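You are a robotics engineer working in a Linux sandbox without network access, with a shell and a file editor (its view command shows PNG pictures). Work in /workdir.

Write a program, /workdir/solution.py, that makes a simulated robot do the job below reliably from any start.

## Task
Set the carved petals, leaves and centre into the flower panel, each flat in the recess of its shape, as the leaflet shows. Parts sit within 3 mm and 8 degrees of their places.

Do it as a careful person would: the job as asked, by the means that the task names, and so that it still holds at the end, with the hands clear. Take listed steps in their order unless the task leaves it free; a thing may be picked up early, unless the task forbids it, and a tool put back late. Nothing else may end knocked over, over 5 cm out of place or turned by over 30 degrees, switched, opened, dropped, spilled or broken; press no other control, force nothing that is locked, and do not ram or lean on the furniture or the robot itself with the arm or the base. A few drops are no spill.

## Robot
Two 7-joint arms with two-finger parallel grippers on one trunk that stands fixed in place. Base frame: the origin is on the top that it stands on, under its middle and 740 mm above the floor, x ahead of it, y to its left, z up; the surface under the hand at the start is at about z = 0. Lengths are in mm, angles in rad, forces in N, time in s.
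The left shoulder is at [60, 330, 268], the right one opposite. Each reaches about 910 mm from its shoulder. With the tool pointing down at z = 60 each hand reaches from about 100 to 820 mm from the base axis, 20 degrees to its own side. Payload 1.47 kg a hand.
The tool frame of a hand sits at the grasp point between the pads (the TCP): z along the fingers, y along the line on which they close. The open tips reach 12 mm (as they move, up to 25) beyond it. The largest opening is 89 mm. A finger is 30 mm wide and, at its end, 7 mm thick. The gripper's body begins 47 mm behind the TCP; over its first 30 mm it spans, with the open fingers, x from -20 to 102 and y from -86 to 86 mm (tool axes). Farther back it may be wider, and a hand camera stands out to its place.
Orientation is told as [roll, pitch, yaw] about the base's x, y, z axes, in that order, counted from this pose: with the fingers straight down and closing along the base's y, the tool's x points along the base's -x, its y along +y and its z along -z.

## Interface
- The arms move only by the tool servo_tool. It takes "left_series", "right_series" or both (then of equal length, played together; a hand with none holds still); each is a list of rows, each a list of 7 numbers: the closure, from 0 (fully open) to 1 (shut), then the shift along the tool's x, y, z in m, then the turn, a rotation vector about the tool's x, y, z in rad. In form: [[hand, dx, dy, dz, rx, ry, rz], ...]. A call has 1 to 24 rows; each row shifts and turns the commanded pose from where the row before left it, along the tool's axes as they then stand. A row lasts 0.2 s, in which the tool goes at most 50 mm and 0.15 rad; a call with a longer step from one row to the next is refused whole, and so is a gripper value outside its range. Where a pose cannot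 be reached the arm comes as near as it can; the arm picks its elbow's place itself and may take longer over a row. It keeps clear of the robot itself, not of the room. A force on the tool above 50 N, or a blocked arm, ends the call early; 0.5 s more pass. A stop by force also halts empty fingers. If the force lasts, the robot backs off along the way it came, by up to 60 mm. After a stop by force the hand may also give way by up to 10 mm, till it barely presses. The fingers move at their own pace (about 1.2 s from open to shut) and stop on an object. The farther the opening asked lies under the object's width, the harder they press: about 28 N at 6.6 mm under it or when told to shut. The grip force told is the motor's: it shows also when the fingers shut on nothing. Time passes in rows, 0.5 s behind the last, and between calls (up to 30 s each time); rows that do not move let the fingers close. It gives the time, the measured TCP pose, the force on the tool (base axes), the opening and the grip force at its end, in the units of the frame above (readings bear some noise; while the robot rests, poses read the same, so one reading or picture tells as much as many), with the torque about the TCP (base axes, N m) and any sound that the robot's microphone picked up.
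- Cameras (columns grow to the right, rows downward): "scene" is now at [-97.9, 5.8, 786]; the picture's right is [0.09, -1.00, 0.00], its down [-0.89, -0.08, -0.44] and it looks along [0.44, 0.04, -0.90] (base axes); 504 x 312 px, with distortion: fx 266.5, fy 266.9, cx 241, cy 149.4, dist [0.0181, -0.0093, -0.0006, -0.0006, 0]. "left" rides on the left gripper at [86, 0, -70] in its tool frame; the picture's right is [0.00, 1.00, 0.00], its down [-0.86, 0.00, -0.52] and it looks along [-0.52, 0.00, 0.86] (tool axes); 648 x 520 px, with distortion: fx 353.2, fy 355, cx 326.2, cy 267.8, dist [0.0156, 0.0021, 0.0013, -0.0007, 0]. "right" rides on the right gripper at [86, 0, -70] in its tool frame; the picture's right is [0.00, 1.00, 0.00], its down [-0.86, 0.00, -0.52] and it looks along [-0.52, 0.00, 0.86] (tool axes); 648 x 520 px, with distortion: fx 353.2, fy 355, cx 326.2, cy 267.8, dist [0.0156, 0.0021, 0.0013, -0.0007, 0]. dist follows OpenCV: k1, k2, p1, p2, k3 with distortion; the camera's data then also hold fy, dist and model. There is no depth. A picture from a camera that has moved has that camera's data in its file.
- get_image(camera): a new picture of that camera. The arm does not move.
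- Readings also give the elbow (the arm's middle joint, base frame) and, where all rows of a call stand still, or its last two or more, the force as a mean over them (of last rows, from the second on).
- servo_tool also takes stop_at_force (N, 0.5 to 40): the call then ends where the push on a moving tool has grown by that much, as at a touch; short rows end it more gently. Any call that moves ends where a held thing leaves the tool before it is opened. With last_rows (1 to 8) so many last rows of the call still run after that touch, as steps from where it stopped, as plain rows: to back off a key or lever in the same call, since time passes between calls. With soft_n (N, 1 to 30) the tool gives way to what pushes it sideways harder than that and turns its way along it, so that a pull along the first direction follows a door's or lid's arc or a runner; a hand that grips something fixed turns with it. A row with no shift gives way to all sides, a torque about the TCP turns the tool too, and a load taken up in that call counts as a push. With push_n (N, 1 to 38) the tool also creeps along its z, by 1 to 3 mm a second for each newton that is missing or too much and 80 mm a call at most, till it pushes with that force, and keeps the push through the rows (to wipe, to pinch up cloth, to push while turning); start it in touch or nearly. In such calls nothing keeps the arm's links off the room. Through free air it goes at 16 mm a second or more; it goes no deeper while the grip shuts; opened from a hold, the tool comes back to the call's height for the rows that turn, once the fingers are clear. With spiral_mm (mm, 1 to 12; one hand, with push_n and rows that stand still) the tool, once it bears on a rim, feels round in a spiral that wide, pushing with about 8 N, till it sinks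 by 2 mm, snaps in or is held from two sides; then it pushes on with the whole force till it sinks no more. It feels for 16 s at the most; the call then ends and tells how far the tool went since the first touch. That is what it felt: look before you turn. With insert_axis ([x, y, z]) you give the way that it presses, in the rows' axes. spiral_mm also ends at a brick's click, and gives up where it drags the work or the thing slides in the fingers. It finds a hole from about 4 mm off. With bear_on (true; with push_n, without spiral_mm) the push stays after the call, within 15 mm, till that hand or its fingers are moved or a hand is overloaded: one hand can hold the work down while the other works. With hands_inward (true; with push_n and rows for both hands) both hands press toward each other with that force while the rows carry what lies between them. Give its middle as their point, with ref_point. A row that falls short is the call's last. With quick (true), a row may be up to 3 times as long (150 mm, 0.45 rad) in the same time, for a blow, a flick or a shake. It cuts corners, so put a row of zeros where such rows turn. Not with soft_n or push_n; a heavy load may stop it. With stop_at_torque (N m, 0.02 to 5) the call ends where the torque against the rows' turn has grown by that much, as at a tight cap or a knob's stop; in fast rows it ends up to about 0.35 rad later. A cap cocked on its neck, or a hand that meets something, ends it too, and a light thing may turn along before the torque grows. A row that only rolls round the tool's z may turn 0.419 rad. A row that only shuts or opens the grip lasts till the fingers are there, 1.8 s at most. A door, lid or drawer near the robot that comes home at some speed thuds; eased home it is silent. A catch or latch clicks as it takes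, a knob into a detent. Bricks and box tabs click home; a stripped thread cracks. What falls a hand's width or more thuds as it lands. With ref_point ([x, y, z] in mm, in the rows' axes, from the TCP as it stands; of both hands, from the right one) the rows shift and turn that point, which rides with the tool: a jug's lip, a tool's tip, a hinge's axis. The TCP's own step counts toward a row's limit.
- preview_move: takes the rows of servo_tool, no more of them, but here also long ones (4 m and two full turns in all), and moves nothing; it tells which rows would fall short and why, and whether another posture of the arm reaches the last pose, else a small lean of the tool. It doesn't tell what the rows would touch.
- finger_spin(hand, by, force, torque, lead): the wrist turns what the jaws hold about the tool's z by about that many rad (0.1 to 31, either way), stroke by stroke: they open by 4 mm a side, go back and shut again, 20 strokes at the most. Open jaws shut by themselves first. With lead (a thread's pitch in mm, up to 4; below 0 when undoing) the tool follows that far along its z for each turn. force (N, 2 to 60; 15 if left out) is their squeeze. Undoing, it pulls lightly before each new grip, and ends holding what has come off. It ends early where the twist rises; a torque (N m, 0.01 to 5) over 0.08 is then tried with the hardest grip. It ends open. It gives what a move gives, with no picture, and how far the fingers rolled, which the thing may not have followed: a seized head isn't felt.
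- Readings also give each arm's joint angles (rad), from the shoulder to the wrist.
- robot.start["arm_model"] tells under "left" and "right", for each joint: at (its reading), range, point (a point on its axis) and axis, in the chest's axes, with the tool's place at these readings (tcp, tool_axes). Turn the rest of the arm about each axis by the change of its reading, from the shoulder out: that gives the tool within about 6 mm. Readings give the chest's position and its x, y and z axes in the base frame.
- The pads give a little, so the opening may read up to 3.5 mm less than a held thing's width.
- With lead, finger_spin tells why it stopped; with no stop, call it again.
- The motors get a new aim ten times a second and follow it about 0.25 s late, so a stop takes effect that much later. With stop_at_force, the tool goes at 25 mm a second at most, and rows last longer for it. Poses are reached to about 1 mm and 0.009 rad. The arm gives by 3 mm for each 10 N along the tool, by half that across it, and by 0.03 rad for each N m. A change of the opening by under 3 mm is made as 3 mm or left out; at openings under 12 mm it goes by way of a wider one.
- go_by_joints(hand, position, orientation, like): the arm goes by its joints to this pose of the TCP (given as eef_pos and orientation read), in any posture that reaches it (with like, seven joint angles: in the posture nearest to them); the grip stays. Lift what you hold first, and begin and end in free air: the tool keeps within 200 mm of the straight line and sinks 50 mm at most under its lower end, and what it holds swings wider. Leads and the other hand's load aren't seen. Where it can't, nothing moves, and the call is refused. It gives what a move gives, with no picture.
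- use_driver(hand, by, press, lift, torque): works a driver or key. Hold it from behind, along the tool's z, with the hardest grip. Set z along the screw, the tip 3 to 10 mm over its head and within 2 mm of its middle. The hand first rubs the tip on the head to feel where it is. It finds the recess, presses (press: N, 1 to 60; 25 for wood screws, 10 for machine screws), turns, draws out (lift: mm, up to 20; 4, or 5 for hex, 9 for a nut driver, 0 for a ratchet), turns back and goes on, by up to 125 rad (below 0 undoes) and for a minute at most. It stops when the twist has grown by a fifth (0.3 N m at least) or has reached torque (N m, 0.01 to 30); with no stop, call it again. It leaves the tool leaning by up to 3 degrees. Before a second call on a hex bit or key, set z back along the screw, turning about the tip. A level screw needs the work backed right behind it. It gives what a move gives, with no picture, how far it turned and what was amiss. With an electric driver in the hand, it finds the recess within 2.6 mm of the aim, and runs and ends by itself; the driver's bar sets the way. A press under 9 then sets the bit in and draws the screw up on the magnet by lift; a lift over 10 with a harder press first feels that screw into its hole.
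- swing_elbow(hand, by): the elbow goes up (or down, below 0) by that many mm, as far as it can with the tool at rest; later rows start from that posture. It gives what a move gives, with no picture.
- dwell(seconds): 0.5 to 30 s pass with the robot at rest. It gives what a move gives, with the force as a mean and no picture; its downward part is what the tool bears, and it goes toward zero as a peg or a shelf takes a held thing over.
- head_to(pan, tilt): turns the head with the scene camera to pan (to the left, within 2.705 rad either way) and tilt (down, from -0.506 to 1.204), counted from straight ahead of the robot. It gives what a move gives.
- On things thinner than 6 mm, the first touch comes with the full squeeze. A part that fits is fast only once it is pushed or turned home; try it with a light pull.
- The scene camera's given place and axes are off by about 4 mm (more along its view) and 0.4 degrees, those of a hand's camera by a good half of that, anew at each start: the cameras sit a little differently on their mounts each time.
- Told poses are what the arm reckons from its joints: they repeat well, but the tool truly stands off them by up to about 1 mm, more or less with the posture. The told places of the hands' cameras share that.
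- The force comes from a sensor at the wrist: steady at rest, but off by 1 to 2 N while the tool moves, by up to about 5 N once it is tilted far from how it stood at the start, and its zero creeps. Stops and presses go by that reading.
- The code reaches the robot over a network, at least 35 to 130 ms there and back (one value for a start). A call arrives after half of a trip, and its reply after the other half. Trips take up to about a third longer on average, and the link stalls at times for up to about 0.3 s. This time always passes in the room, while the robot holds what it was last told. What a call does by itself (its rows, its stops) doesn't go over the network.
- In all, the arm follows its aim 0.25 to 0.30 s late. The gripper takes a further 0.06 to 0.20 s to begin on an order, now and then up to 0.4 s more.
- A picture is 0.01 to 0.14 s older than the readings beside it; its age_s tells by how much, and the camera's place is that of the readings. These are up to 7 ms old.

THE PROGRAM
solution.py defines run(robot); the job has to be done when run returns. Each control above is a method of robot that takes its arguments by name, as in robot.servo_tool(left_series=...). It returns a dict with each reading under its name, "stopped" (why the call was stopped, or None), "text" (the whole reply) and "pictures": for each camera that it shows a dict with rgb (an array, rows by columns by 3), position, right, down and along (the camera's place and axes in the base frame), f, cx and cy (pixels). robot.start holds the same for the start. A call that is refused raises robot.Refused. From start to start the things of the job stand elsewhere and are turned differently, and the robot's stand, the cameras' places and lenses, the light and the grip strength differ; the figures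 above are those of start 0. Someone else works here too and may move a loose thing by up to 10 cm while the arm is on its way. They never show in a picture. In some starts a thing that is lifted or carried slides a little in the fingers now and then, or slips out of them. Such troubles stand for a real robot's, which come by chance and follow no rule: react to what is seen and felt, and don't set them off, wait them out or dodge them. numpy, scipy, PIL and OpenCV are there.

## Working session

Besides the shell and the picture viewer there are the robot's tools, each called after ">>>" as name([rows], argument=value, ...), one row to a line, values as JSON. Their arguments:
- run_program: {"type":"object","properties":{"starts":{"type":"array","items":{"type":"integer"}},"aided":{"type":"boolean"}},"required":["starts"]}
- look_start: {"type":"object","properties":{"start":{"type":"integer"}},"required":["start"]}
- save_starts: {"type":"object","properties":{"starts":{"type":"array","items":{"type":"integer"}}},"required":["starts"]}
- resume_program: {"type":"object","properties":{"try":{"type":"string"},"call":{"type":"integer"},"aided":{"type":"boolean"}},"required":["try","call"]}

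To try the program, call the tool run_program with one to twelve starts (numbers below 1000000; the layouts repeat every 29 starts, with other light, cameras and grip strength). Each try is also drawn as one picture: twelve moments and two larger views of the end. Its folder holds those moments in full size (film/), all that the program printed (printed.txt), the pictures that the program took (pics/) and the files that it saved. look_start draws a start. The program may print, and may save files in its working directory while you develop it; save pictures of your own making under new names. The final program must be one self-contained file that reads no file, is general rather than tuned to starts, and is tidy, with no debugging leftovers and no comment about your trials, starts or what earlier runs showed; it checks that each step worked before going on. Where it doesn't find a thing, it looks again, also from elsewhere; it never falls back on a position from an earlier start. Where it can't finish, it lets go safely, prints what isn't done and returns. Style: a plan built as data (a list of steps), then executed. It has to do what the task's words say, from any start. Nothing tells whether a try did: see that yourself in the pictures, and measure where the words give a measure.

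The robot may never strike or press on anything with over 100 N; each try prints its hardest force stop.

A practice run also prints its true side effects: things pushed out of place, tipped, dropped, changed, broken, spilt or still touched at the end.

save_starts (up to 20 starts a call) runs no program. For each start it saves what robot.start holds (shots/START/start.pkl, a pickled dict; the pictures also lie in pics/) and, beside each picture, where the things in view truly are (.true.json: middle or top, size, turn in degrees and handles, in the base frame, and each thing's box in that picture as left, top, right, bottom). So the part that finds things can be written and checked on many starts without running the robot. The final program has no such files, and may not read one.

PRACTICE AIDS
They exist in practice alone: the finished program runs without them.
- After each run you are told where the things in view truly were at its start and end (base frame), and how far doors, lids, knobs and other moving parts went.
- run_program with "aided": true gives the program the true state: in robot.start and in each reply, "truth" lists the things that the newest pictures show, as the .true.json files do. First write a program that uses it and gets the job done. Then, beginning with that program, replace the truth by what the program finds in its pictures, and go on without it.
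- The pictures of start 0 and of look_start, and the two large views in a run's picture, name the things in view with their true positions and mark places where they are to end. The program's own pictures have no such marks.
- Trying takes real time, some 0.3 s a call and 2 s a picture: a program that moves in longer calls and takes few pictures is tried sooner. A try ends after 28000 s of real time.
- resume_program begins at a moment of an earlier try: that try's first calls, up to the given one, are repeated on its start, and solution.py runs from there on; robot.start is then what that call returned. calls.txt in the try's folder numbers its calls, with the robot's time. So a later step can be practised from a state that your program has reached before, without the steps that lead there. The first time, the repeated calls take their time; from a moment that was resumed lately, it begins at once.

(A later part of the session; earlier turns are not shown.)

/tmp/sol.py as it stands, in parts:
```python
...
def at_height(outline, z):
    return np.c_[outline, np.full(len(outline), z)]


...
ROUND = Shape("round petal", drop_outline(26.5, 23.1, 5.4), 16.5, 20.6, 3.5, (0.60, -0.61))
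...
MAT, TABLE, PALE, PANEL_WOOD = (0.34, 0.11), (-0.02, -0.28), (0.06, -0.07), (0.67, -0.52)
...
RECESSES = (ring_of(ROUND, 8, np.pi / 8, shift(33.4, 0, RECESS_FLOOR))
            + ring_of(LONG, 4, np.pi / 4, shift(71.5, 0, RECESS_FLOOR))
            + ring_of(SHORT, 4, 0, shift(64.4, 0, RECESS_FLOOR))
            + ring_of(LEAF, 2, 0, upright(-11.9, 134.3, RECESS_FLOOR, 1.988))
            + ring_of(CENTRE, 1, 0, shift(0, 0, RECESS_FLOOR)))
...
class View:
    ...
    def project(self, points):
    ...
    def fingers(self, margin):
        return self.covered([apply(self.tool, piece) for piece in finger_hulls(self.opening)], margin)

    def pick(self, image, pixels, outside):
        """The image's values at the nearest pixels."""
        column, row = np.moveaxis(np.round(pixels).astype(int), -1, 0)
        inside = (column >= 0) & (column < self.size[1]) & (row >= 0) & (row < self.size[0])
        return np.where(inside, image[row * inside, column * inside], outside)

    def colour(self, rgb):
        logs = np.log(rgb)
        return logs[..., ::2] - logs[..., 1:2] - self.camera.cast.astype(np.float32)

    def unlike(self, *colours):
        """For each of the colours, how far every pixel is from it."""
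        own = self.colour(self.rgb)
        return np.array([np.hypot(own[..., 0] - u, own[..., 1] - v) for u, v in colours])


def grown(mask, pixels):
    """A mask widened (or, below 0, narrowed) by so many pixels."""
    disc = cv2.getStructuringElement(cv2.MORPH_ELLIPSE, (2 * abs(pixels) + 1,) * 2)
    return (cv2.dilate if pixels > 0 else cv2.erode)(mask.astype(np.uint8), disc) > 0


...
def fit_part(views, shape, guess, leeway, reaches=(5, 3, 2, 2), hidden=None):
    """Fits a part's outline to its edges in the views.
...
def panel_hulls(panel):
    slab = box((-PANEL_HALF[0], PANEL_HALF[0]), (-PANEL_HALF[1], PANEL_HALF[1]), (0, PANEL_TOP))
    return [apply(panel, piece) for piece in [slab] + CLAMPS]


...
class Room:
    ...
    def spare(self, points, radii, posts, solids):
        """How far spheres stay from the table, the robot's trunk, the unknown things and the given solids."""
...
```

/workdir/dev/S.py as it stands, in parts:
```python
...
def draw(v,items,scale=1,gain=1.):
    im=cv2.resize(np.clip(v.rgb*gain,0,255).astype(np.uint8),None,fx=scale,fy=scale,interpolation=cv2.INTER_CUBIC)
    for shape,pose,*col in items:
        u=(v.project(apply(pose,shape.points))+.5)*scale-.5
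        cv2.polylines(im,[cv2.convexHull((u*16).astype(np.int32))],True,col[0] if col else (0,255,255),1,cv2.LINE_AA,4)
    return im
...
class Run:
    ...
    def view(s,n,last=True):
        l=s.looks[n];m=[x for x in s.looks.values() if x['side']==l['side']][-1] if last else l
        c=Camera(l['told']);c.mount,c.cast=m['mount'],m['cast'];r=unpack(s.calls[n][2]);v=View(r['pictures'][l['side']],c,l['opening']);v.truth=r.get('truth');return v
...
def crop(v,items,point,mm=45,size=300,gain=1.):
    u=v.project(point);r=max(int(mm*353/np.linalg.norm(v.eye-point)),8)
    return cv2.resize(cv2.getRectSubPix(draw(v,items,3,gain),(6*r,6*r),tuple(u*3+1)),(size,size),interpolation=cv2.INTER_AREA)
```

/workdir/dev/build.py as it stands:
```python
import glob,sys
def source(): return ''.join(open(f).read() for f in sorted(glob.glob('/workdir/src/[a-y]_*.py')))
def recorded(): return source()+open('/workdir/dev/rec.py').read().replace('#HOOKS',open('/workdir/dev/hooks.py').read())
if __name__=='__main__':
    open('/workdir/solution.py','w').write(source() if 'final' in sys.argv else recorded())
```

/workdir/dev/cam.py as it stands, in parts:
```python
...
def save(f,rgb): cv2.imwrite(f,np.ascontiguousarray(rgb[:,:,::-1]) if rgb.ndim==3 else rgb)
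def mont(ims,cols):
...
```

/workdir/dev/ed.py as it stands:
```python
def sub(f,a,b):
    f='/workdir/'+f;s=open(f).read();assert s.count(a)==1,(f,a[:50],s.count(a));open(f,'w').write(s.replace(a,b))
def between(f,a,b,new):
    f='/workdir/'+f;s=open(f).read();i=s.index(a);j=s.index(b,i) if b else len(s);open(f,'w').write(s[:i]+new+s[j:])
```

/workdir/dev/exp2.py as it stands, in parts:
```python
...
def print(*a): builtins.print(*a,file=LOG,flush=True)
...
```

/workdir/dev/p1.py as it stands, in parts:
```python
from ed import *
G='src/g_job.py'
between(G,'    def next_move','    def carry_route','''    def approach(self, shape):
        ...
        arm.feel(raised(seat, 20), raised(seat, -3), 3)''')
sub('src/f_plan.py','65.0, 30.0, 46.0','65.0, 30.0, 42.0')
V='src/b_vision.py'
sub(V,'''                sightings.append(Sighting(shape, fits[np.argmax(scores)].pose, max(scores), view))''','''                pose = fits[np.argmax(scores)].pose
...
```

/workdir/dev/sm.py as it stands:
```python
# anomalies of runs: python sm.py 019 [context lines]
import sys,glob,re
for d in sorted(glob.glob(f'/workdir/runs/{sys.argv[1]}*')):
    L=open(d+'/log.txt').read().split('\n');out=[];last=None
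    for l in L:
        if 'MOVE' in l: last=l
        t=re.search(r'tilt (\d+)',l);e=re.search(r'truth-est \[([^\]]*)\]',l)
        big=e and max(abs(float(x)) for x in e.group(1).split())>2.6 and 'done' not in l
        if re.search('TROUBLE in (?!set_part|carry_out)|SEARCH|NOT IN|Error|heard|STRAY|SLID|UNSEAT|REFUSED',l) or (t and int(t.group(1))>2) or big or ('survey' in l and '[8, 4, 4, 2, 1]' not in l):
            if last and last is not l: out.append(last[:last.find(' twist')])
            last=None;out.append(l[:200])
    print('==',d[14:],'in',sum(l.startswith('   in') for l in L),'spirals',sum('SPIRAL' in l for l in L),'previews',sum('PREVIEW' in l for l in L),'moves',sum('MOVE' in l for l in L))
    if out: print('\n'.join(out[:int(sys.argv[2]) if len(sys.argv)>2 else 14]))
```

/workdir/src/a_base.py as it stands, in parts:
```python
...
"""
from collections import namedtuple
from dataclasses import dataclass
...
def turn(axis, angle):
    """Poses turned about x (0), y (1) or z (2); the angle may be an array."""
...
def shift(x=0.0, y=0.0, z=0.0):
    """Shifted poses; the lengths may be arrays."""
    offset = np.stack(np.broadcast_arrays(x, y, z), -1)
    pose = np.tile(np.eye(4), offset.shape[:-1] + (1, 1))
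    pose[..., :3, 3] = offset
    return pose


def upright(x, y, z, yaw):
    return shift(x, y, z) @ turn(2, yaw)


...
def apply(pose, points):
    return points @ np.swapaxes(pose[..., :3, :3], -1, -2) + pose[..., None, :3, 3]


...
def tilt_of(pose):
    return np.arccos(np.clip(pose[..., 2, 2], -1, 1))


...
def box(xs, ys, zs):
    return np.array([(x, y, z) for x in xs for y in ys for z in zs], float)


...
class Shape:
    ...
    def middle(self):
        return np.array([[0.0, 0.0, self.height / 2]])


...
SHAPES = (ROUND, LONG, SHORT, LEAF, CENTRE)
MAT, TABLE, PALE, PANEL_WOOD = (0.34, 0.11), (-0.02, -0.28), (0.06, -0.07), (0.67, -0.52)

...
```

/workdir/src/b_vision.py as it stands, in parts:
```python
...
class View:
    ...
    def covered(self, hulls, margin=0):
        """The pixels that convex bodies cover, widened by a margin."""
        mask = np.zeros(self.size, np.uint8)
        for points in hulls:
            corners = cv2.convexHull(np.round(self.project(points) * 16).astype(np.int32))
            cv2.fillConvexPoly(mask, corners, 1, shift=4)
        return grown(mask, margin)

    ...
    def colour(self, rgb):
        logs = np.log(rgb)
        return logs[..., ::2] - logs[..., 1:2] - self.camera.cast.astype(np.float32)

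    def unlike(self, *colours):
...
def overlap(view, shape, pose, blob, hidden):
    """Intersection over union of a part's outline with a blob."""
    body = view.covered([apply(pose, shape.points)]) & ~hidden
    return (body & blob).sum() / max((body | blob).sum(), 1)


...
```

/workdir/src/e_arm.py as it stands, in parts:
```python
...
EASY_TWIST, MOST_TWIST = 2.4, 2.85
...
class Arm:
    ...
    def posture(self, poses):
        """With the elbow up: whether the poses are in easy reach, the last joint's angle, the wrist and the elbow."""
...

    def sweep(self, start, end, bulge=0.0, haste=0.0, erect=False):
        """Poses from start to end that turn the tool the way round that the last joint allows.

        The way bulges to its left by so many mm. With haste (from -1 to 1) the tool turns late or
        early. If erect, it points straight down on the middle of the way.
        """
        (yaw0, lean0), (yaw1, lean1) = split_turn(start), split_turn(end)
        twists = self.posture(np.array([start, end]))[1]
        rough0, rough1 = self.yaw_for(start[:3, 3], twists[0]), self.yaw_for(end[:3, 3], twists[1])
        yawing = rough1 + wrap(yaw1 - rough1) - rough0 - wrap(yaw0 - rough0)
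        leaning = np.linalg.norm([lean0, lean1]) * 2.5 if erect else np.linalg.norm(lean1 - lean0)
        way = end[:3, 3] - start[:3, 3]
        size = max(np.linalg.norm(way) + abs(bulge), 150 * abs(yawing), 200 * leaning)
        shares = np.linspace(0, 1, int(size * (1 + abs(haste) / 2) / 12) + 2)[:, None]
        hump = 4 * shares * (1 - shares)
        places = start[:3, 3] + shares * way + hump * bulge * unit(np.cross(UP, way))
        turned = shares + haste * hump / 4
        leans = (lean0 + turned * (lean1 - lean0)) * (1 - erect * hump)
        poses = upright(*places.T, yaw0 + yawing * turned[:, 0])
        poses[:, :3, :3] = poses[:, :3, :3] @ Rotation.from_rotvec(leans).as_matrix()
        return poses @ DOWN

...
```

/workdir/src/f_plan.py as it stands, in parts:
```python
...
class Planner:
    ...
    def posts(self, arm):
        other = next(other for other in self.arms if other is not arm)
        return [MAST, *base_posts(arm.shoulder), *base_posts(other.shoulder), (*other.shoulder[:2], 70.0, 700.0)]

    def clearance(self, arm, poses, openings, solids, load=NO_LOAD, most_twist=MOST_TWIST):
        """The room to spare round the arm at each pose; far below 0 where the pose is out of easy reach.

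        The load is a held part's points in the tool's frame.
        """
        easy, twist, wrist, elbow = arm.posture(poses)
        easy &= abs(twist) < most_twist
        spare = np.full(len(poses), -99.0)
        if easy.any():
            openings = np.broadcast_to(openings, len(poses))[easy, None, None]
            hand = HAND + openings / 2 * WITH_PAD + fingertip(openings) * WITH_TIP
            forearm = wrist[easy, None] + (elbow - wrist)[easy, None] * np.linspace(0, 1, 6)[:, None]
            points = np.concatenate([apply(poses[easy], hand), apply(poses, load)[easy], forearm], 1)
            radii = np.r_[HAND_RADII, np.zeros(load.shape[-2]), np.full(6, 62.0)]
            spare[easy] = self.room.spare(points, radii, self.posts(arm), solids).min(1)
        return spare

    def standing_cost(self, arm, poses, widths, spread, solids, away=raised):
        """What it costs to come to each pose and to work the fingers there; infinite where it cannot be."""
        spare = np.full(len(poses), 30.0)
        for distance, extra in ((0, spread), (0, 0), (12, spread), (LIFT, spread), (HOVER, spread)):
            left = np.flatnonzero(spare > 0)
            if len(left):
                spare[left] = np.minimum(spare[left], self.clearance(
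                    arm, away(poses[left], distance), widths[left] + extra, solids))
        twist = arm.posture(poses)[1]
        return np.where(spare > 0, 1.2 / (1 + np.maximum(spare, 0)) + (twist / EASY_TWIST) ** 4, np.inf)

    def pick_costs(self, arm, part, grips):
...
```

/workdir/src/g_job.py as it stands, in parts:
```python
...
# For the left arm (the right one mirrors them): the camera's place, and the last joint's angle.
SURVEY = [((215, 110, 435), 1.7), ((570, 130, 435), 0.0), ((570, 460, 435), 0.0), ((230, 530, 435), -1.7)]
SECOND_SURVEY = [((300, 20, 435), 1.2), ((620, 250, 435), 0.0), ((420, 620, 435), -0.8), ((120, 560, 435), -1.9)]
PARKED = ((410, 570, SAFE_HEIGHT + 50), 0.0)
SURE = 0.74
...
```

```bash
cd /workdir/dev && python sm.py 019 8 | cut -c1-220; grep PREVIEW ../runs/019_start7/log.txt | sed -n '1p;30p;60p;100p' | cut -c1-260
```

```text
== 019_start4 in 11 spirals 8 previews 0 moves 12
survey 69s panel (324.3 -0.2 0.0 y0.0 t0.0) [8, 4, 3, 2, 1] ['[-0.4 -1.1 0.5 | -0.1 -0.1 -0.1]', '[3.2 -2.4 -3.4 | -0.0 -0.2 0.2]'] t 101.4
#247 t416 MOVE right long petal (438.7 -13.8 0.0 y-87.1 t0.0) -> (159.4 -75.3 0.0 y-90.0 t0.0) w56.7 o75 lean [ 0. 10.]
  #278 TROUBLE in next_move no long petal stays where it was seen
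== 019_start5 in 7 spirals 2 previews 2 moves 8
survey 75s panel (324.2 -50.6 0.0 y0.1 t0.0) [7, 3, 4, 2, 1] ['[-0.8 -0.7 -0.1 | 0.0 -0.1 -0.0]', '[-0.8 2.2 -1.7 | -0.1 -0.1 -0.1]'] t 104.2
#89 t169 MOVE right round petal (653.3 -391.9 0.0 y150.2 t0.0) -> 0 w26.5 o44 lean [0. 0.]
  #95 TROUBLE in deliver a part slipped out of the right hand
   SEARCH [ 445.02 -332.24    0.  ] missing True [([507.0, -379.0, 11.0], 90), ([496.0, -280.0, 10.0], 0)]
#182 t318 MOVE right round petal (495.9 -280.1 0.0 y-101.7 t0.0) -> 6 w25.2 o43 lean [ -0. -28.]
  #215 TROUBLE in next_move no loose round petal is to be seen
== 019_start6 in 19 spirals 7 previews 3 moves 20
survey 67s panel (324.2 -50.6 0.0 y-0.0 t0.0) [7, 4, 4, 2, 1] ['[0.7 1.5 -1.9 | 0.1 0.0 -0.1]', '[-0.7 1.2 0.6 | -0.0 0.3 0.1]'] t 107.5
== 019_start7 in 14 spirals 7 previews 119 moves 17
#58 t127 MOVE right round petal (359.5 -407.4 0.0 y76.8 t0.0) -> 1 w23.0 o41 lean [0. 0.]
  #61 TROUBLE in grasp the fingers did not close on the round petal
#254 t416 MOVE left long petal (103.0 110.6 0.0 y86.4 t0.0) -> 10 w33.2 o51 lean [  0. -10.]
   done truth-est [-0.7  1.5  2.7] yaw 1.0 tilt 8
#368 t543 MOVE right short petal (139.2 205.7 0.0 y47.2 t0.0) -> (159.2 -36.0 0.0 y90.0 t0.0) w32.3 o50 lean [ -0. -20.]
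  #370 TROUBLE in grasp a pose was out of the right hand's reach
  #448 TROUBLE in next_move no short petal can be reached
== 019_start8 in 19 spirals 10 previews 12 moves 23
#227 t370 MOVE right round petal (86.7 -236.9 0.0 y116.3 t0.0) -> (458.2 -289.8 0.0 y60.0 t0.0) w26.5 o44 lean [ -0. -35.]
  #229 TROUBLE in grasp a pose was out of the right hand's reach
== 019_start9 in 19 spirals 11 previews 33 moves 23
  #322 PREVIEW right hand would fall short: row 11, 12, 13, 14, 15 (row 11: the arm would meet the other arm; short by 52.0 mm and 0.087 rad; another posture of the arm reaches the last pose)
  #351 PREVIEW right hand would fall short: row 13, 14, 15, 16 (row 13: the arm would meet the other arm; short by 15.0 mm and 0.017 rad; another posture of the arm reaches the last pose)
  #389 PREVIEW right hand would fall short: row 10, 11, 12, 13 (row 10: the arm would meet the other arm; short by 34.0 mm and 0.052 rad; another posture of the arm reaches the last pose)
  #429 PREVIEW right hand would fall short: row 13, 14, 15, 16, 17 (row 13: the arm would meet the other arm; short by 33.0 mm and 0.052 rad; another posture of the arm reaches the last pose)
```

```bash
cd /workdir/dev && cp -r ../src ../src_v1 && cat > /tmp/e.py <<'EOF'
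from ed import *
sub('src/a_base.py','from collections import namedtuple','from collections import Counter, namedtuple')
between('src/g_job.py','SURVEY = [','PARKED =','''SURVEY = [((450, 530, 435), 0.9), ((250, 430, 435), 0.9), ((250, 130, 435), 1.7),
          ((500, 80, 435), 0.0), ((500, 380, 435), 0.0), ((200, 480, 435), -0.9)]
SECOND_SURVEY = [((250, 580, 435), -1.7), ((350, 430, 435), -0.9), ((350, 80, 435), -1.7),
                 ((600, 380, 435), 0.0), ((250, 230, 435), 0.9)]
''')
sub('src/b_vision.py','''        logs = np.log(rgb)
        return logs[..., ::2] - logs[..., 1:2] - self.camera.cast.astype(np.float32)
''','''        """log(red / green) and log(blue / green), made up for the camera's cast and for bleaching in bright light."""
        logs = np.log(rgb)
        bleached = np.clip((rgb.max(-1, keepdims=True) - 225) / 30, 0, 1)
        return (logs[..., ::2] - logs[..., 1:2] - self.camera.cast.astype(np.float32)) * (1 + 0.5 * bleached)
''')
sub('src/b_vision.py','''    """Intersection over union of a part's outline with a blob."""
    body = view.covered([apply(pose, shape.points)]) & ~hidden
''','''    """Intersection over union of a part's outline with a blob's hull."""
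    body = view.covered([apply(pose, shape.points)]) & ~hidden
    blob = blob.astype(np.uint8)
    blob = (cv2.fillConvexPoly(blob, cv2.convexHull(cv2.findNonZero(blob)), 1) > 0) & ~hidden
''')
sub('src/e_arm.py','''    def sweep(self, start''','''    def room_from_columns(self, poses):
        """How much farther the hand stays from both arms' columns than the robot is sure to allow."""
        columns = self.shoulder[:2] * [[1, 1], [1, -1]]
        points = apply(poses, box((0,), (0,), (-38, -115)))[..., :2]
        return (np.linalg.norm(points[:, :, None] - columns, axis=-1) - [[130, 130], [100, 170]]).min((1, 2))

    def sweep(self, start''')
sub('src/f_plan.py','''            spare[easy] = self.room.spare(points, radii, self.posts(arm), solids).min(1)
        return spare
''','''            spare[easy] = self.room.spare(points, radii, self.posts(arm), solids).min(1)
        return np.minimum(spare, 9 + arm.room_from_columns(poses) / 2)
''')
sub('src/f_plan.py','''        twist = arm.posture(poses)[1]
        return np.where(spare > 0, 1.2 / (1 + np.maximum(spare, 0)) + (twist / EASY_TWIST) ** 4, np.inf)
''','''        strain = (arm.posture(poses)[1] / EASY_TWIST) ** 4 + 0.2 * np.maximum(6 - arm.room_from_columns(poses), 0)
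        return np.where(spare > 0, 1.2 / (1 + np.maximum(spare, 0)) + strain, np.inf)
''')
EOF
python /tmp/e.py && export OMP_NUM_THREADS=1 OPENBLAS_NUM_THREADS=1 && time python b5.py; grep -n "SEARCH\|slipped" ../runs/01[38]_start0/log.txt | cut -c1-200; grep -c MOVE ../runs/01[38]_start0/log.txt; tail -12 ../runs/018_start0/log.txt | cut -c1-200
```

```text
../runs/013_start0/log.txt:28:  #122 TROUBLE in deliver a part slipped out of the right hand
../runs/013_start0/log.txt:29:   SEARCH [307.72 -67.71   0.  ] missing True [([244.0, 16.0, 26.0], 63), ([311.0, -95.0, 28.0], 180), ([262.0, 31.0, 22.0], 0), ([384.0, -146.0, 10.0], 0), ([261.0, -31.
../runs/013_start0/log.txt:17
../runs/018_start0/log.txt:10
  #220 PREVIEW left hand would fall short: row 13 (row 13: the arm would meet the other arm; short by 15.0 mm and 0.0 rad; another posture of the arm reaches the last pose)
#229 t394 MOVE left round petal (87.0 -182.9 1.0 y60.0 t0.0) -> 6 w26.2 o44 lean [  0. -28.] twist -0.79/-1.19 j3 0.91 (13s) truth-est [ 0.9 -0.1 -1.3] yaw -1.0 tilt 0
   hold [1.9 -1.1 -0.2 | 0.0 -0.0 -1.1] w 26.0 truth-est [-1.2  1.1 -1. ] yaw 0.2 tilt 0
   hold [0.4 0.3 -0.2 | -0.0 0.0 1.9] w 26.0 truth-est [ 1.4  0.1 -0.4] yaw -1.4 tilt 0
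  #240 t412  ['the left tool went since the first touch: [-0.9, 1.1, -5.5]']
   in t412 [-0.6 0.3 0.6 | 0.2 -0.1 0.1] SPIRAL
   done truth-est [ 0.2  0.9 -0.5] yaw -1.6 tilt 0
#252 t433 MOVE left round petal (383.7 -144.9 -0.1 y59.6 t0.0) -> (108.0 14.7 0.0 y-120.0 t0.0) w25.2 o43 lean [-0. -0.] twist 2.18/1.96 j3 0.53 (7s) truth-est [ 0.3 -1.1 -0.2] yaw -0.6 tilt 0
   hold [0.6 0.7 -0.0 | -0.0 0.0 -1.0] w 24.8 truth-est [-0.2 -0.5  0.4] yaw 0.4 tilt 0
   done truth-est [ 1.   1.3 -0.3] yaw 0.0 tilt 0
  #285 TROUBLE in next_move no round petal stays where it was seen
  #285 TROUBLE in set_part no round petal stays where it was seenTraceback (most recent call last):
  File "/tmp/e.py", line 1, in <module>
    from ed import *
ModuleNotFoundError: No module named 'ed'
```

```bash
cd /workdir/dev && export PYTHONPATH=/workdir/dev OMP_NUM_THREADS=1 OPENBLAS_NUM_THREADS=1 && python /tmp/e.py && time python b5.py; grep -n "MOVE\|slipped" ../runs/018_start0/log.txt | cut -c1-110; grep -n "MOVE\|slipped" ../runs/013_start0/log.txt | cut -c1-110 | head -8;  grep -n "MOVE\|slipped" ../runs/019_start5/log.txt | cut -c1-110 | head -3
```

```text
2:#57 t120 MOVE left round petal (289.4 -272.7 0.3 y165.7 t0.0) -> 2 w23.1 o41 lean [-0.  0.] twist -0.97/-1.0
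7:#76 t146 MOVE right round petal (505.0 -385.6 1.7 y165.1 t0.1) -> 3 w26.5 o44 lean [0. 0.] twist -1.44/-1.42
16:#105 t200 MOVE right round petal (459.1 -295.2 0.2 y-175.9 t0.0) -> 3 w26.5 o44 lean [-0.  0.] twist -1.57/
19:#118 t215 MOVE right round petal (452.4 -384.8 1.5 y176.1 t0.1) -> 3 w26.5 o44 lean [0. 0.] twist -1.66/-1.
25:#140 t248 MOVE right round petal (369.7 -375.8 1.6 y-72.2 t0.0) -> 1 w26.5 o44 lean [-0.  0.] twist -0.47/-
33:#163 t288 MOVE right round petal (486.3 -249.5 1.2 y175.7 t0.1) -> 0 w26.5 o44 lean [-0. -0.] twist 1.84/1.
39:#183 t321 MOVE right round petal (272.6 -359.4 0.8 y58.5 t0.0) -> 4 w26.2 o44 lean [  0. -10.] twist 0.12/-
44:#201 t346 MOVE right round petal (506.9 -388.9 2.0 y161.9 t0.1) -> 5 w23.0 o41 lean [0. 0.] twist -0.34/-0.
53:#229 t394 MOVE left round petal (87.0 -182.9 1.0 y60.0 t0.0) -> 6 w26.2 o44 lean [  0. -28.] twist -0.79/-1
59:#252 t433 MOVE left round petal (383.7 -144.9 -0.1 y59.6 t0.0) -> (108.0 14.7 0.0 y-120.0 t0.0) w25.2 o43 l
2:#57 t121 MOVE left round petal (289.8 -272.9 0.2 y165.4 t0.0) -> 2 w23.1 o41 lean [-0.  0.] twist -0.95/-0.8
9:#76 t166 MOVE right round petal (505.0 -385.6 1.9 y164.7 t0.1) -> 3 w26.5 o44 lean [0. 0.] twist -1.44/-0.66
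16:#96 t186 MOVE right round petal (459.1 -295.3 0.2 y-175.7 t0.0) -> 3 w26.5 o44 lean [-0.  0.] twist -1.57/-
25:#116 t207 MOVE right round petal (370.0 -375.7 1.7 y-72.8 t0.1) -> 1 w26.5 o44 lean [-0.  0.] twist -0.45/0
28:  #122 TROUBLE in deliver a part slipped out of the right hand
31:#137 t236 MOVE right round petal (486.4 -249.4 1.3 y177.1 t0.0) -> 3 w23.0 o41 lean [0. 0.] twist -0.29/0.2
40:#157 t262 MOVE right round petal (272.7 -359.5 0.5 y58.4 t0.0) -> 1 w26.2 o44 lean [ -0. -10.] twist 0.11/0
46:#176 t299 MOVE left round petal (87.8 -182.2 1.0 y58.2 t0.0) -> 3 w26.5 o44 lean [ -0. -28.] twist -0.65/-0
2:#58 t128 MOVE right round petal (366.9 -401.7 0.0 y85.6 t0.0) -> 1 w23.0 o41 lean [0. 0.] twist -1.18/-1.26 
7:#74 t148 MOVE right round petal (440.3 -249.9 0.0 y-176.8 t0.0) -> 2 w26.5 o44 lean [0. 0.] twist -1.45/-1.4
12:#89 t169 MOVE right round petal (653.3 -391.9 0.0 y150.2 t0.0) -> 0 w26.5 o44 lean [0. 0.] twist 1.95/2.11 Traceback (most recent call last):
  File "/workdir/dev/b5.py", line 1, in <module>
    from S import *
  File "/workdir/dev/S.py", line 5, in <module>
    from sol import *
  File "/tmp/sol.py", line 11, in <module>
    import cv2
ModuleNotFoundError: No module named 'cv2'

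real	0m0.119s
user	0m0.106s
sys	0m0.012s
```

```bash
cd /workdir/dev && echo "PP=$PYTHONPATH"; export OMP_NUM_THREADS=1 OPENBLAS_NUM_THREADS=1 && time python b5.py; sed -n 3,32p ../runs/018_start0/log.txt | cut -c1-170
```

```text
0 16 2 YAW short [471.0, 472.0] 0.37
1 18 2 YAW round [90.0, -405.0] 0.24
3 16 2 +ro(384,-707)0.70/1
5 17 2 +ro(385,-707)0.64/1
6 19 2 YAW round [445.0, -28.0] 0.26 YAW round [187.0, -265.0] 0.85 +ro(387,-707)0.66/1 +sh(474,-599)0.75/5
7 21 2 +ro(386,-705)0.63/1
8 17 2 YAW short [231.0, 270.0] 0.82
9 17 1 +ro(279,-807)0.65/5 +ro(334,-806)0.61/5
12 19 2 YAW round [324.0, -198.0] 0.20 YAW round [180.0, -97.0] 0.28 +lo(1117,-261)0.68/4 +sh(457,-747)0.67/5
13 16 2 +ro(385,-703)0.63/1
15 16 2 +ro(281,-809)0.61/5 +ro(337,-809)0.67/5
17 18 2 +ro(278,-809)0.73/5 +ro(335,-810)0.65/5 +ro(389,-809)0.61/5
18 16 2 +ro(278,-807)0.66/5 +ro(334,-806)0.66/5
19 19 2 +ro(389,-704)0.61/1
20 18 2 +ro(385,-705)0.64/1
21 16 2 +lo(1114,-277)0.67/4
27 16 2 YAW short [311.0, 233.0] 0.40 +ro(387,-704)0.63/1
28 16 2 +ro(388,-706)0.68/1
   hold [1.1 -0.9 0.0 | 0.0 0.0 -0.5] w 22.8 truth-est [-0.4  0.7 -0.1] yaw -0.2 tilt 0
   hold [0.2 -0.2 0.0 | 0.0 0.0 -0.4] w 22.8 truth-est [ 0.9 -0.  -0.1] yaw 0.5 tilt 0
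   in t132 [0.9 -0.4 -0.1 | -0.2 -0.3 -0.0] 
   done truth-est [ 0.8  0.2 -0.5] yaw -0.6 tilt 0
#76 t146 MOVE right round petal (505.0 -385.6 1.7 y165.1 t0.1) -> 3 w26.5 o44 lean [0. 0.] twist -1.44/-1.42 j3 0.18 (4s) truth-est [ 0.  -0.4 -2. ] yaw -1.1 tilt 0
   hold [-0.4 1.6 -0.0 | -0.0 -0.0 -0.1] w 26.5 truth-est [ 0.3 -1.1 -1.7] yaw -1.0 tilt 0
   hold [-0.5 1.4 -0.0 | 0.0 0.0 -1.1] w 26.5 truth-est [ 1.  -1.9 -1.9] yaw 0.1 tilt 1
  #87 t171  ['the right tool went since the first touch: [1.8, 2.2, -4.9]']
   NOT IN t171 [0.9 3.4 2.2 | 1.4 0.4 2.2] SPIRAL
   hold [-1.0 -0.7 -0.0 | -0.0 -0.0 1.3] w 26.5 truth-est [ 1.7 -1.7 -0.8] yaw -2.0 tilt 6
  #93 t186  ['the right tool went since the first touch: [-0.2, 1.5, -4.8]']
   NOT IN t186 [-0.3 3.3 1.9 | 1.7 -0.3 1.3] SPIRAL
   done truth-est [18.9 18.3 -0.5] yaw -45.6 tilt 0
#105 t200 MOVE right round petal (459.1 -295.2 0.2 y-175.9 t0.0) -> 3 w26.5 o44 lean [-0.  0.] twist -1.57/-1.57 j3 0.36 (3s) truth-est [ 0.9  0.2 -0.5] yaw -1.1 tilt 0
  #108 TROUBLE in grasp the fingers did not close on the round petal
   done truth-est [18.9 18.3 -0.5] yaw -45.6 tilt 0
#118 t215 MOVE right round petal (452.4 -384.8 1.5 y176.1 t0.1) -> 3 w26.5 o44 lean [0. 0.] twist -1.66/-1.67 j3 0.22 (5s) truth-est [ 0.6 -0.2 -1.8] yaw -0.1 tilt 0
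   hold [-0.7 0.6 0.0 | -0.0 -0.0 1.0] w 26.5 truth-est [ 0.3 -0.  -1.3] yaw -1.0 tilt 0
   hold [-0.4 0.5 -0.0 | -0.0 -0.0 3.1] w 26.5 truth-est [ 0.9 -1.6 -1.3] yaw -4.9 tilt 1
  #129 t238  ['the right tool went since the first touch: [0.4, 0.8, 0.0]']
   in t238 [1.1 1.5 1.1 | -0.7 -0.6 0.2] SPIRAL
   done truth-est [ 1.9  0.3 -0.5] yaw -3.6 tilt 0
#140 t248 MOVE right round petal (369.7 -375.8 1.6 y-72.2 t0.0) -> 1 w26.5 o44 lean [-0.  0.] twist -0.47/-0.59 j3 0.30 (5s) truth-est [ 0.3  0.8 -1.9] yaw 1.2 tilt 0
   hold [1.1 0.7 -0.1 | 0.0 0.0 -0.7] w 26.5 truth-est [-0.7 -0.7 -1.3] yaw 0.9 tilt 0
   hold [-0.2 0.3 -0.1 | -0.0 -0.0 -0.1] w 26.5 truth-est [ 0.7 -0.4 -1.2] yaw 1.3 tilt 0
  #151 t270  ['the right tool went since the first touch: [-0.4, -1.3, -4.7]']
   NOT IN t270 [0.4 0.2 1.8 | 1.8 -0.3 0.8] SPIRAL
   hold [0.1 -0.1 -0.1 | -0.0 -0.0 0.2] w 26.5 truth-est [ 1.  -0.4 -1. ] yaw 1.4 tilt 2
   in t274 [-0.2 0.1 1.2 | -0.4 0.0 -0.3] 
   done truth-est [ 0.3  0.2 -0.5] yaw 0.4 tilt 0
real	1m52.631s
user	1m53.173s
sys	0m0.792s
```

```bash
cd /workdir/dev && export OMP_NUM_THREADS=1 OPENBLAS_NUM_THREADS=1 && cat > s1.py <<'EOF'
from S import *
ims=[];ims2=[]
for run,ns in (('013_start0',(125,128,132)),):
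    R=Run(run);print([n for n in R.looks if 120<n<140])
    for n in ns:
        v=R.view(n);print([(t['centre'],t['tilt']) for t in v.truth if t['name']=='round petal' and t['centre'][2]>15])
        un=v.unlike(ROUND.colour,PANEL_WOOD)
        ims.append(draw(v,[]));ims2.append(cv2.applyColorMap(np.clip((un[1]-un[0])*1000+128,0,255).astype(np.uint8),cv2.COLORMAP_TURBO)[...,::-1])
save('o.png',mont(ims+ims2,3))
EOF
python s1.py
```

```text
[121, 125, 128, 132, 135]
[([244.0, 16.0, 26.0], 63), ([311.0, -95.0, 28.0], 180), ([262.0, 31.0, 22.0], 0), ([261.0, -31.0, 25.0], 147)]
[([244.0, 16.0, 26.0], 63), ([311.0, -95.0, 28.0], 180), ([262.0, 31.0, 22.0], 0), ([261.0, -31.0, 25.0], 147)]
[([244.0, 16.0, 26.0], 63), ([311.0, -95.0, 28.0], 180), ([262.0, 31.0, 22.0], 0), ([261.0, -31.0, 25.0], 147)]
```

View /workdir/dev/o.png

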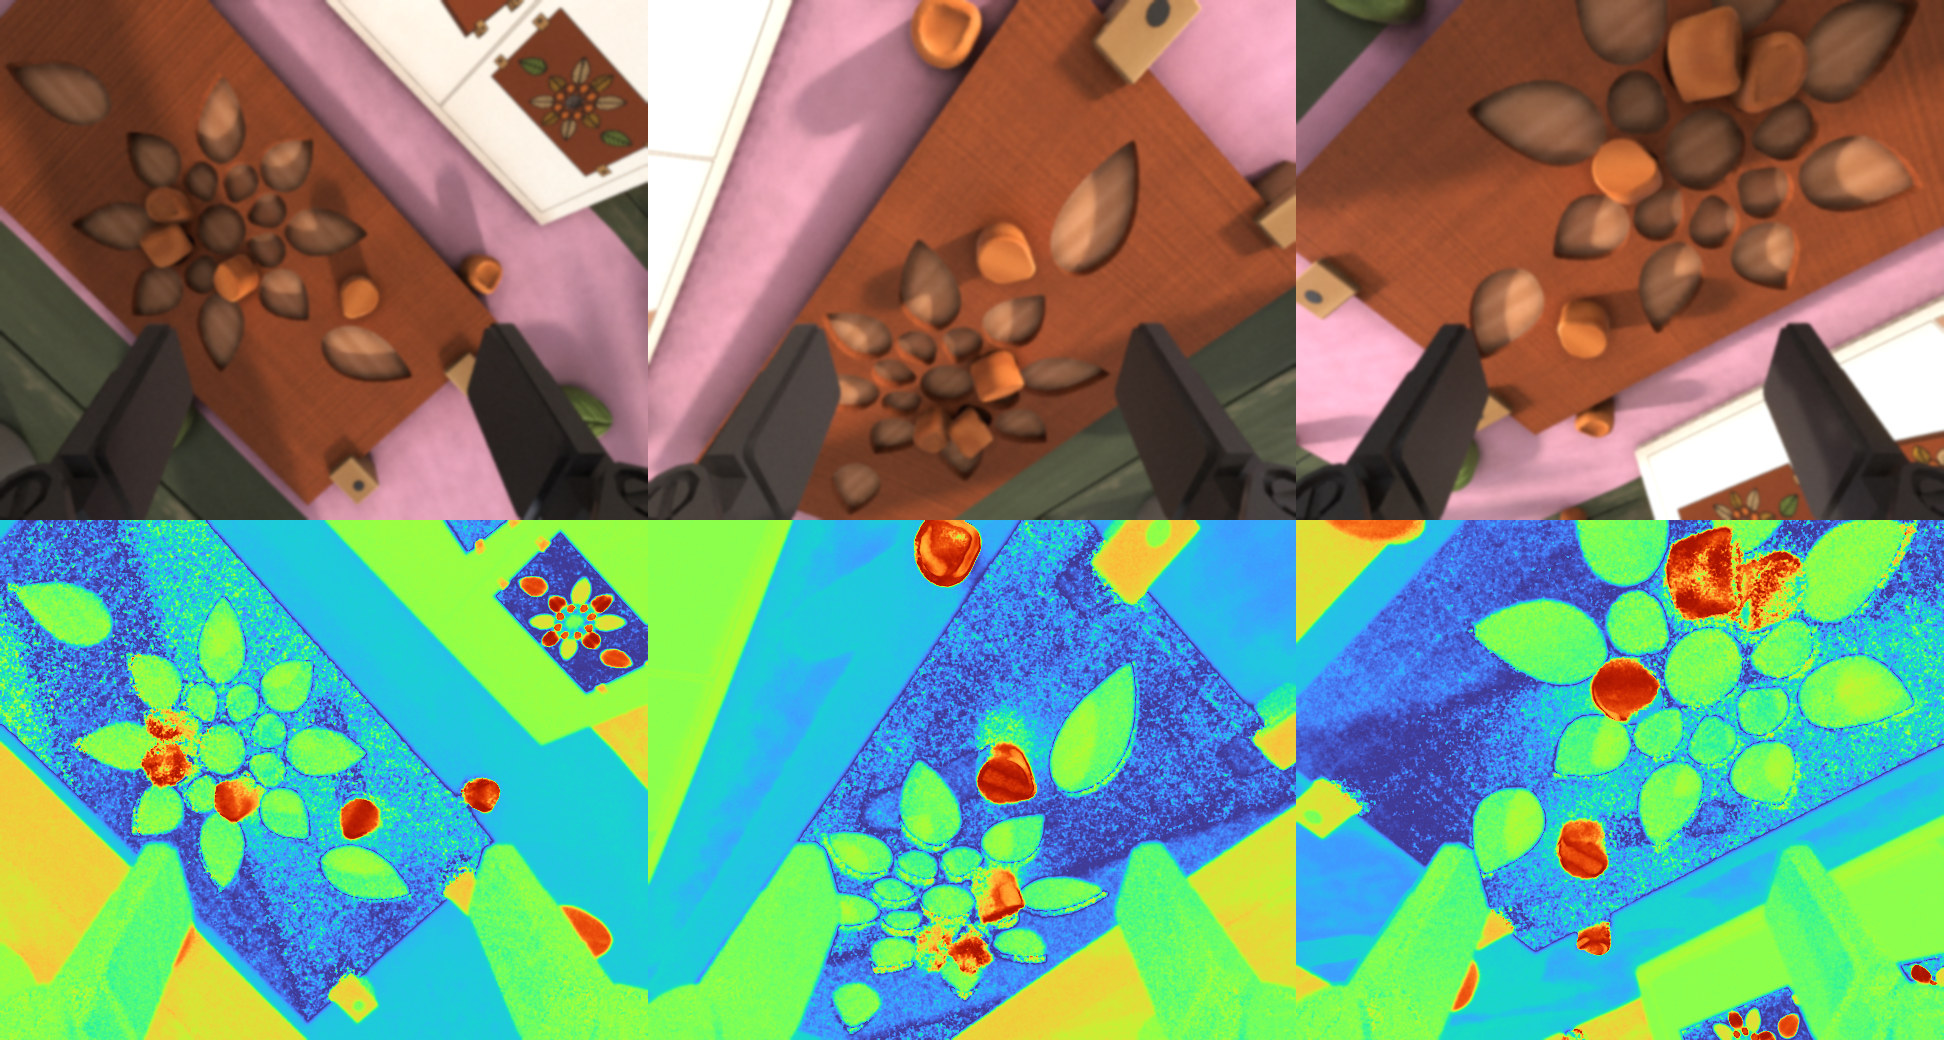

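```bash
cd /workdir/dev && export OMP_NUM_THREADS=1 OPENBLAS_NUM_THREADS=1 && cat > s2.py <<'EOF'
from S import *
for run in ('013_start0','018_start1','018_start2','018_start3','019_start4','019_start5','019_start6','019_start7','019_start8','019_start9'):
    R=Run(run);sv=[n for n in R.notes if n['kind']=='survey']
    if not sv: continue
    sv=sv[0];ns=[n for n in R.looks if n<=sv['n']][-6:];F=[];W=[];P=sv['panel']
    for n in ns:
        v=R.view(n);c=v.colour(v.rgb);fl=v.covered([apply(P@r.pose,at_height(r.shape.outline,0)) for r in RECESSES],-4)&~v.fingers(12)
        top=v.covered([apply(P,box((-90,90),(-170,170),(18,)))])&~v.covered([apply(P@r.pose,at_height(r.shape.outline,5.8)) for r in RECESSES],6)&~v.fingers(12)
        F.append(c[fl]);W.append(c[top])
    F=np.concatenate(F);W=np.concatenate(W)
    rp=[]
    for n in [n for n in R.looks if n<=sv['n']]:
        v=R.view(n);c=v.colour(v.rgb);rp.append(c[v.covered([apply(p,ROUND.points) for s,p in sv['loose'] if s=='round petal'],-3)&~v.fingers(12)])
    rp=np.concatenate(rp)
    print(run,'floor',np.median(F,0),F.std(0),'wood',np.median(W,0),W.std(0),'round',np.median(rp,0),rp.std(0))
EOF
python s2.py
```

```text
013_start0 floor [ 0.42 -0.36] [0.04 0.04] wood [ 0.68 -0.53] [0.02 0.04] round [ 0.62 -0.63] [0.07 0.11]
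018_start1 floor [ 0.42 -0.37] [0.03 0.03] wood [ 0.66 -0.51] [0.02 0.03] round [ 0.61 -0.62] [0.05 0.07]
018_start2 floor [ 0.41 -0.37] [0.03 0.03] wood [ 0.65 -0.51] [0.02 0.04] round [ 0.61 -0.6 ] [0.05 0.07]
018_start3 floor [ 0.4  -0.36] [0.03 0.03] wood [ 0.66 -0.5 ] [0.04 0.05] round [ 0.6 -0.6] [0.04 0.09]
019_start4 floor [ 0.41 -0.37] [0.03 0.03] wood [ 0.66 -0.52] [0.02 0.03] round [ 0.61 -0.6 ] [0.07 0.1 ]
019_start5 floor [ 0.42 -0.36] [0.04 0.03] wood [ 0.69 -0.54] [0.02 0.04] round [ 0.63 -0.6 ] [0.09 0.11]
019_start6 floor [ 0.4  -0.37] [0.03 0.03] wood [ 0.66 -0.52] [0.02 0.05] round [ 0.62 -0.61] [0.04 0.07]
019_start7 floor [ 0.41 -0.36] [0.03 0.02] wood [ 0.67 -0.51] [0.01 0.02] round [ 0.63 -0.61] [0.04 0.09]
019_start8 floor [ 0.4  -0.36] [0.03 0.03] wood [ 0.66 -0.5 ] [0.02 0.03] round [ 0.62 -0.61] [0.08 0.11]
019_start9 floor [ 0.41 -0.37] [0.03 0.02] wood [ 0.67 -0.53] [0.03 0.05] round [ 0.62 -0.64] [0.04 0.1 ]
```

```bash
cd /workdir/dev && export OMP_NUM_THREADS=1 OPENBLAS_NUM_THREADS=1 && cat > ../src/c_stray.py <<'EOF'


# ---------------------------------------------------------------- finding a part that may lie in any attitude

TUMBLED = np.array([8, 8, 8, 0.5, 0.5, 0.5])
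ATTITUDES = [turn(2, heading * np.pi / 6) @ turn(1, tilt * np.pi / 6) @ turn(2, spin * np.pi / 6)
             for tilt, heading, spin in product(range(7), range(12), range(12)) if tilt % 6 or not spin]

# A view, its hidden pixels, and for each pixel how much it looks like the part, from -1 to 1.
Clue = namedtuple("Clue", "view hidden likeness")


def clue_in(view, shape, panel, known):
    """What a view tells about a part that is none of the known ones (given by their hulls)."""
    own, wood, floor, *others = view.unlike(shape.colour, PANEL_WOOD, RECESS_WOOD, MAT, TABLE, PALE)
    slab, *clamps = panel_hulls(panel)
    backdrop = np.minimum(np.min(others, 0), np.where(view.covered([slab], 2), np.minimum(wood, floor), 0.45))
    hidden = view.fingers(6) | view.covered(known + clamps, 2)
    return Clue(view, hidden, np.clip((backdrop - own) / 0.08, -1, 1) * ~hidden)


def likely_places(clues):
    """The places where the views agree on a patch of the part's colour, with how well they do."""
    grid = np.stack(np.meshgrid(np.arange(-40, 800, 4), np.arange(-700, 700, 4), (10, 20, 30, 40), indexing="ij"), -1)
    votes, voters = np.zeros((2, *grid.shape[:3]))
    for view, hidden, likeness in clues:
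        pixels = view.project(grid)
        votes += view.pick(np.maximum(likeness, 0), pixels, 0)
        voters += view.pick(~hidden, pixels, False)
    votes /= np.maximum(voters, 2)
    patches = ndimage.gaussian_filter(votes, (1.5, 1.5, 0)) - ndimage.gaussian_filter(votes, (7, 7, 0))
    peaks = (patches == ndimage.maximum_filter(patches, 13)) & (patches > 0.2)
    return grid[peaks].astype(float), patches[peaks]


def fit_tumbled(clues, shape, place):
    """The pose that best explains the clues at about a place, and how well it does (from 0 to 1)."""
    views, hidden, _ = zip(*clues)

    def centred(attitude, point):
        return shift(*point) @ attitude @ shift(*-shape.middle[0])

    def coverage(pose):
        return sum(likeness[view.covered([apply(pose, shape.points)])].sum() for view, _, likeness in clues)

    def quality(fit):
        bodies = [view.covered([apply(fit.pose, shape.points)]) for view in views]
        common = sum((body & (clue.likeness > 0)).sum() for body, clue in zip(bodies, clues))
        either = sum((body & ~clue.hidden | grown(body, 6) & (clue.likeness > 0)).sum()
                     for body, clue in zip(bodies, clues))
        return (fit.agreement + common / max(either, 1)) / 2 * (fit.seen > 0.3)

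    for attitudes, count in ((ATTITUDES[::7], 4), (ATTITUDES, 20)):
        poses = sorted((centred(attitude, place) for attitude in attitudes), key=coverage)[-count:]
        best = max((fit_part(views, shape, pose, TUMBLED, (6, 4, 3, 2, 2), hidden) for pose in poses), key=quality)
        place = apply(best.pose, shape.middle)[0]
    flips = [best.pose @ centred(turn(axis, np.pi), shape.middle[0]) for axis in range(3)]
    best = max([best] + [fit_part(views, shape, pose, TUMBLED, (4, 3, 2, 2), hidden) for pose in flips], key=quality)
    return best.pose, quality(best)
EOF
python - <<'EOF'
from ed import *
sub('src/a_base.py','MAT, TABLE, PALE, PANEL_WOOD = (0.34, 0.11), (-0.02, -0.28), (0.06, -0.07), (0.67, -0.52)','MAT, TABLE, PALE = (0.34, 0.11), (-0.02, -0.28), (0.06, -0.07)\nPANEL_WOOD, RECESS_WOOD = (0.67, -0.52), (0.41, -0.365)')
EOF
cat > s3.py <<'EOF'
from S import *
ims=[]
for run,lo,hi in (('013_start0',122,133),('019_start5',95,106)):
    R=Run(run);V=[R.view(n) for n in R.looks if lo<n<hi];print(len(V))
    P=[n for n in R.notes if n['kind']=='survey'][0]['panel'];T={tuple(t['centre']):t for v in V for t in v.truth if t['name']=='round petal'}
    known=[apply(upright(*c[:2],c[2]-10,np.radians(t['yaw'])),ROUND.points) for c,t in T.items() if t['tilt']==0]
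    t0=time.time();C=[clue_in(v,ROUND,P,known) for v in V];pl,sc=likely_places(C);print('%.1fs'%(time.time()-t0))
    for i in np.argsort(-sc)[:5]:
        t0=time.time();pose,q=fit_tumbled(C,ROUND,pl[i]);c=apply(pose,ROUND.middle)[0];t=min(T.values(),key=lambda t:np.linalg.norm(c-t['centre']))
        print(pl[i],'%.2f'%sc[i],c,'tilt %.0f q %.2f'%(np.degrees(tilt_of(pose)),q),t['centre'],t['tilt'],'%.1fs'%(time.time()-t0))
        if len(ims)<18 and q>.3: ims+=[crop(v,[(ROUND,pose)],c,30,200) for v in V[:3]]
save('o.png',mont(ims,9))
EOF
python s3.py
```

```text
3
0.3s
[308. -96.  30.] 0.77 [309.77 -95.15  27.87] tilt 179 q 0.82 [311.0, -95.0, 28.0] 180 1.5s
[256. -32.  30.] 0.69 [260.46 -31.25  25.52] tilt 147 q 0.77 [261.0, -31.0, 25.0] 147 1.6s
[244.  12.  30.] 0.66 [243.72  14.94  27.4 ] tilt 119 q 0.71 [244.0, 16.0, 26.0] 63 1.5s
[ 472. -120.   40.] 0.61 [ 471.36 -121.26   46.12] tilt 32 q 0.60 [384.0, -146.0, 10.0] 0 1.5s
[ 512. -136.   20.] 0.57 [ 489.86 -130.79   34.98] tilt 30 q 0.56 [384.0, -146.0, 10.0] 0 1.5s
3
0.3s
[ 508. -380.   10.] 0.81 [ 507.25 -378.91   11.4 ] tilt 89 q 0.97 [507.0, -379.0, 11.0] 90 1.5s
[ 580. -176.   30.] 0.61 [ 570.05 -187.8    47.03] tilt 35 q 0.60 [496.0, -280.0, 10.0] 0 1.4s
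[ 332. -264.   10.] 0.31 [ 323.1  -259.59    4.25] tilt 45 q 0.23 [247.0, -287.0, 10.0] 0 1.5s
[ 388. -496.   10.] 0.23 [ 387.83 -487.6     3.11] tilt 87 q 0.17 [507.0, -379.0, 11.0] 90 1.4s
```

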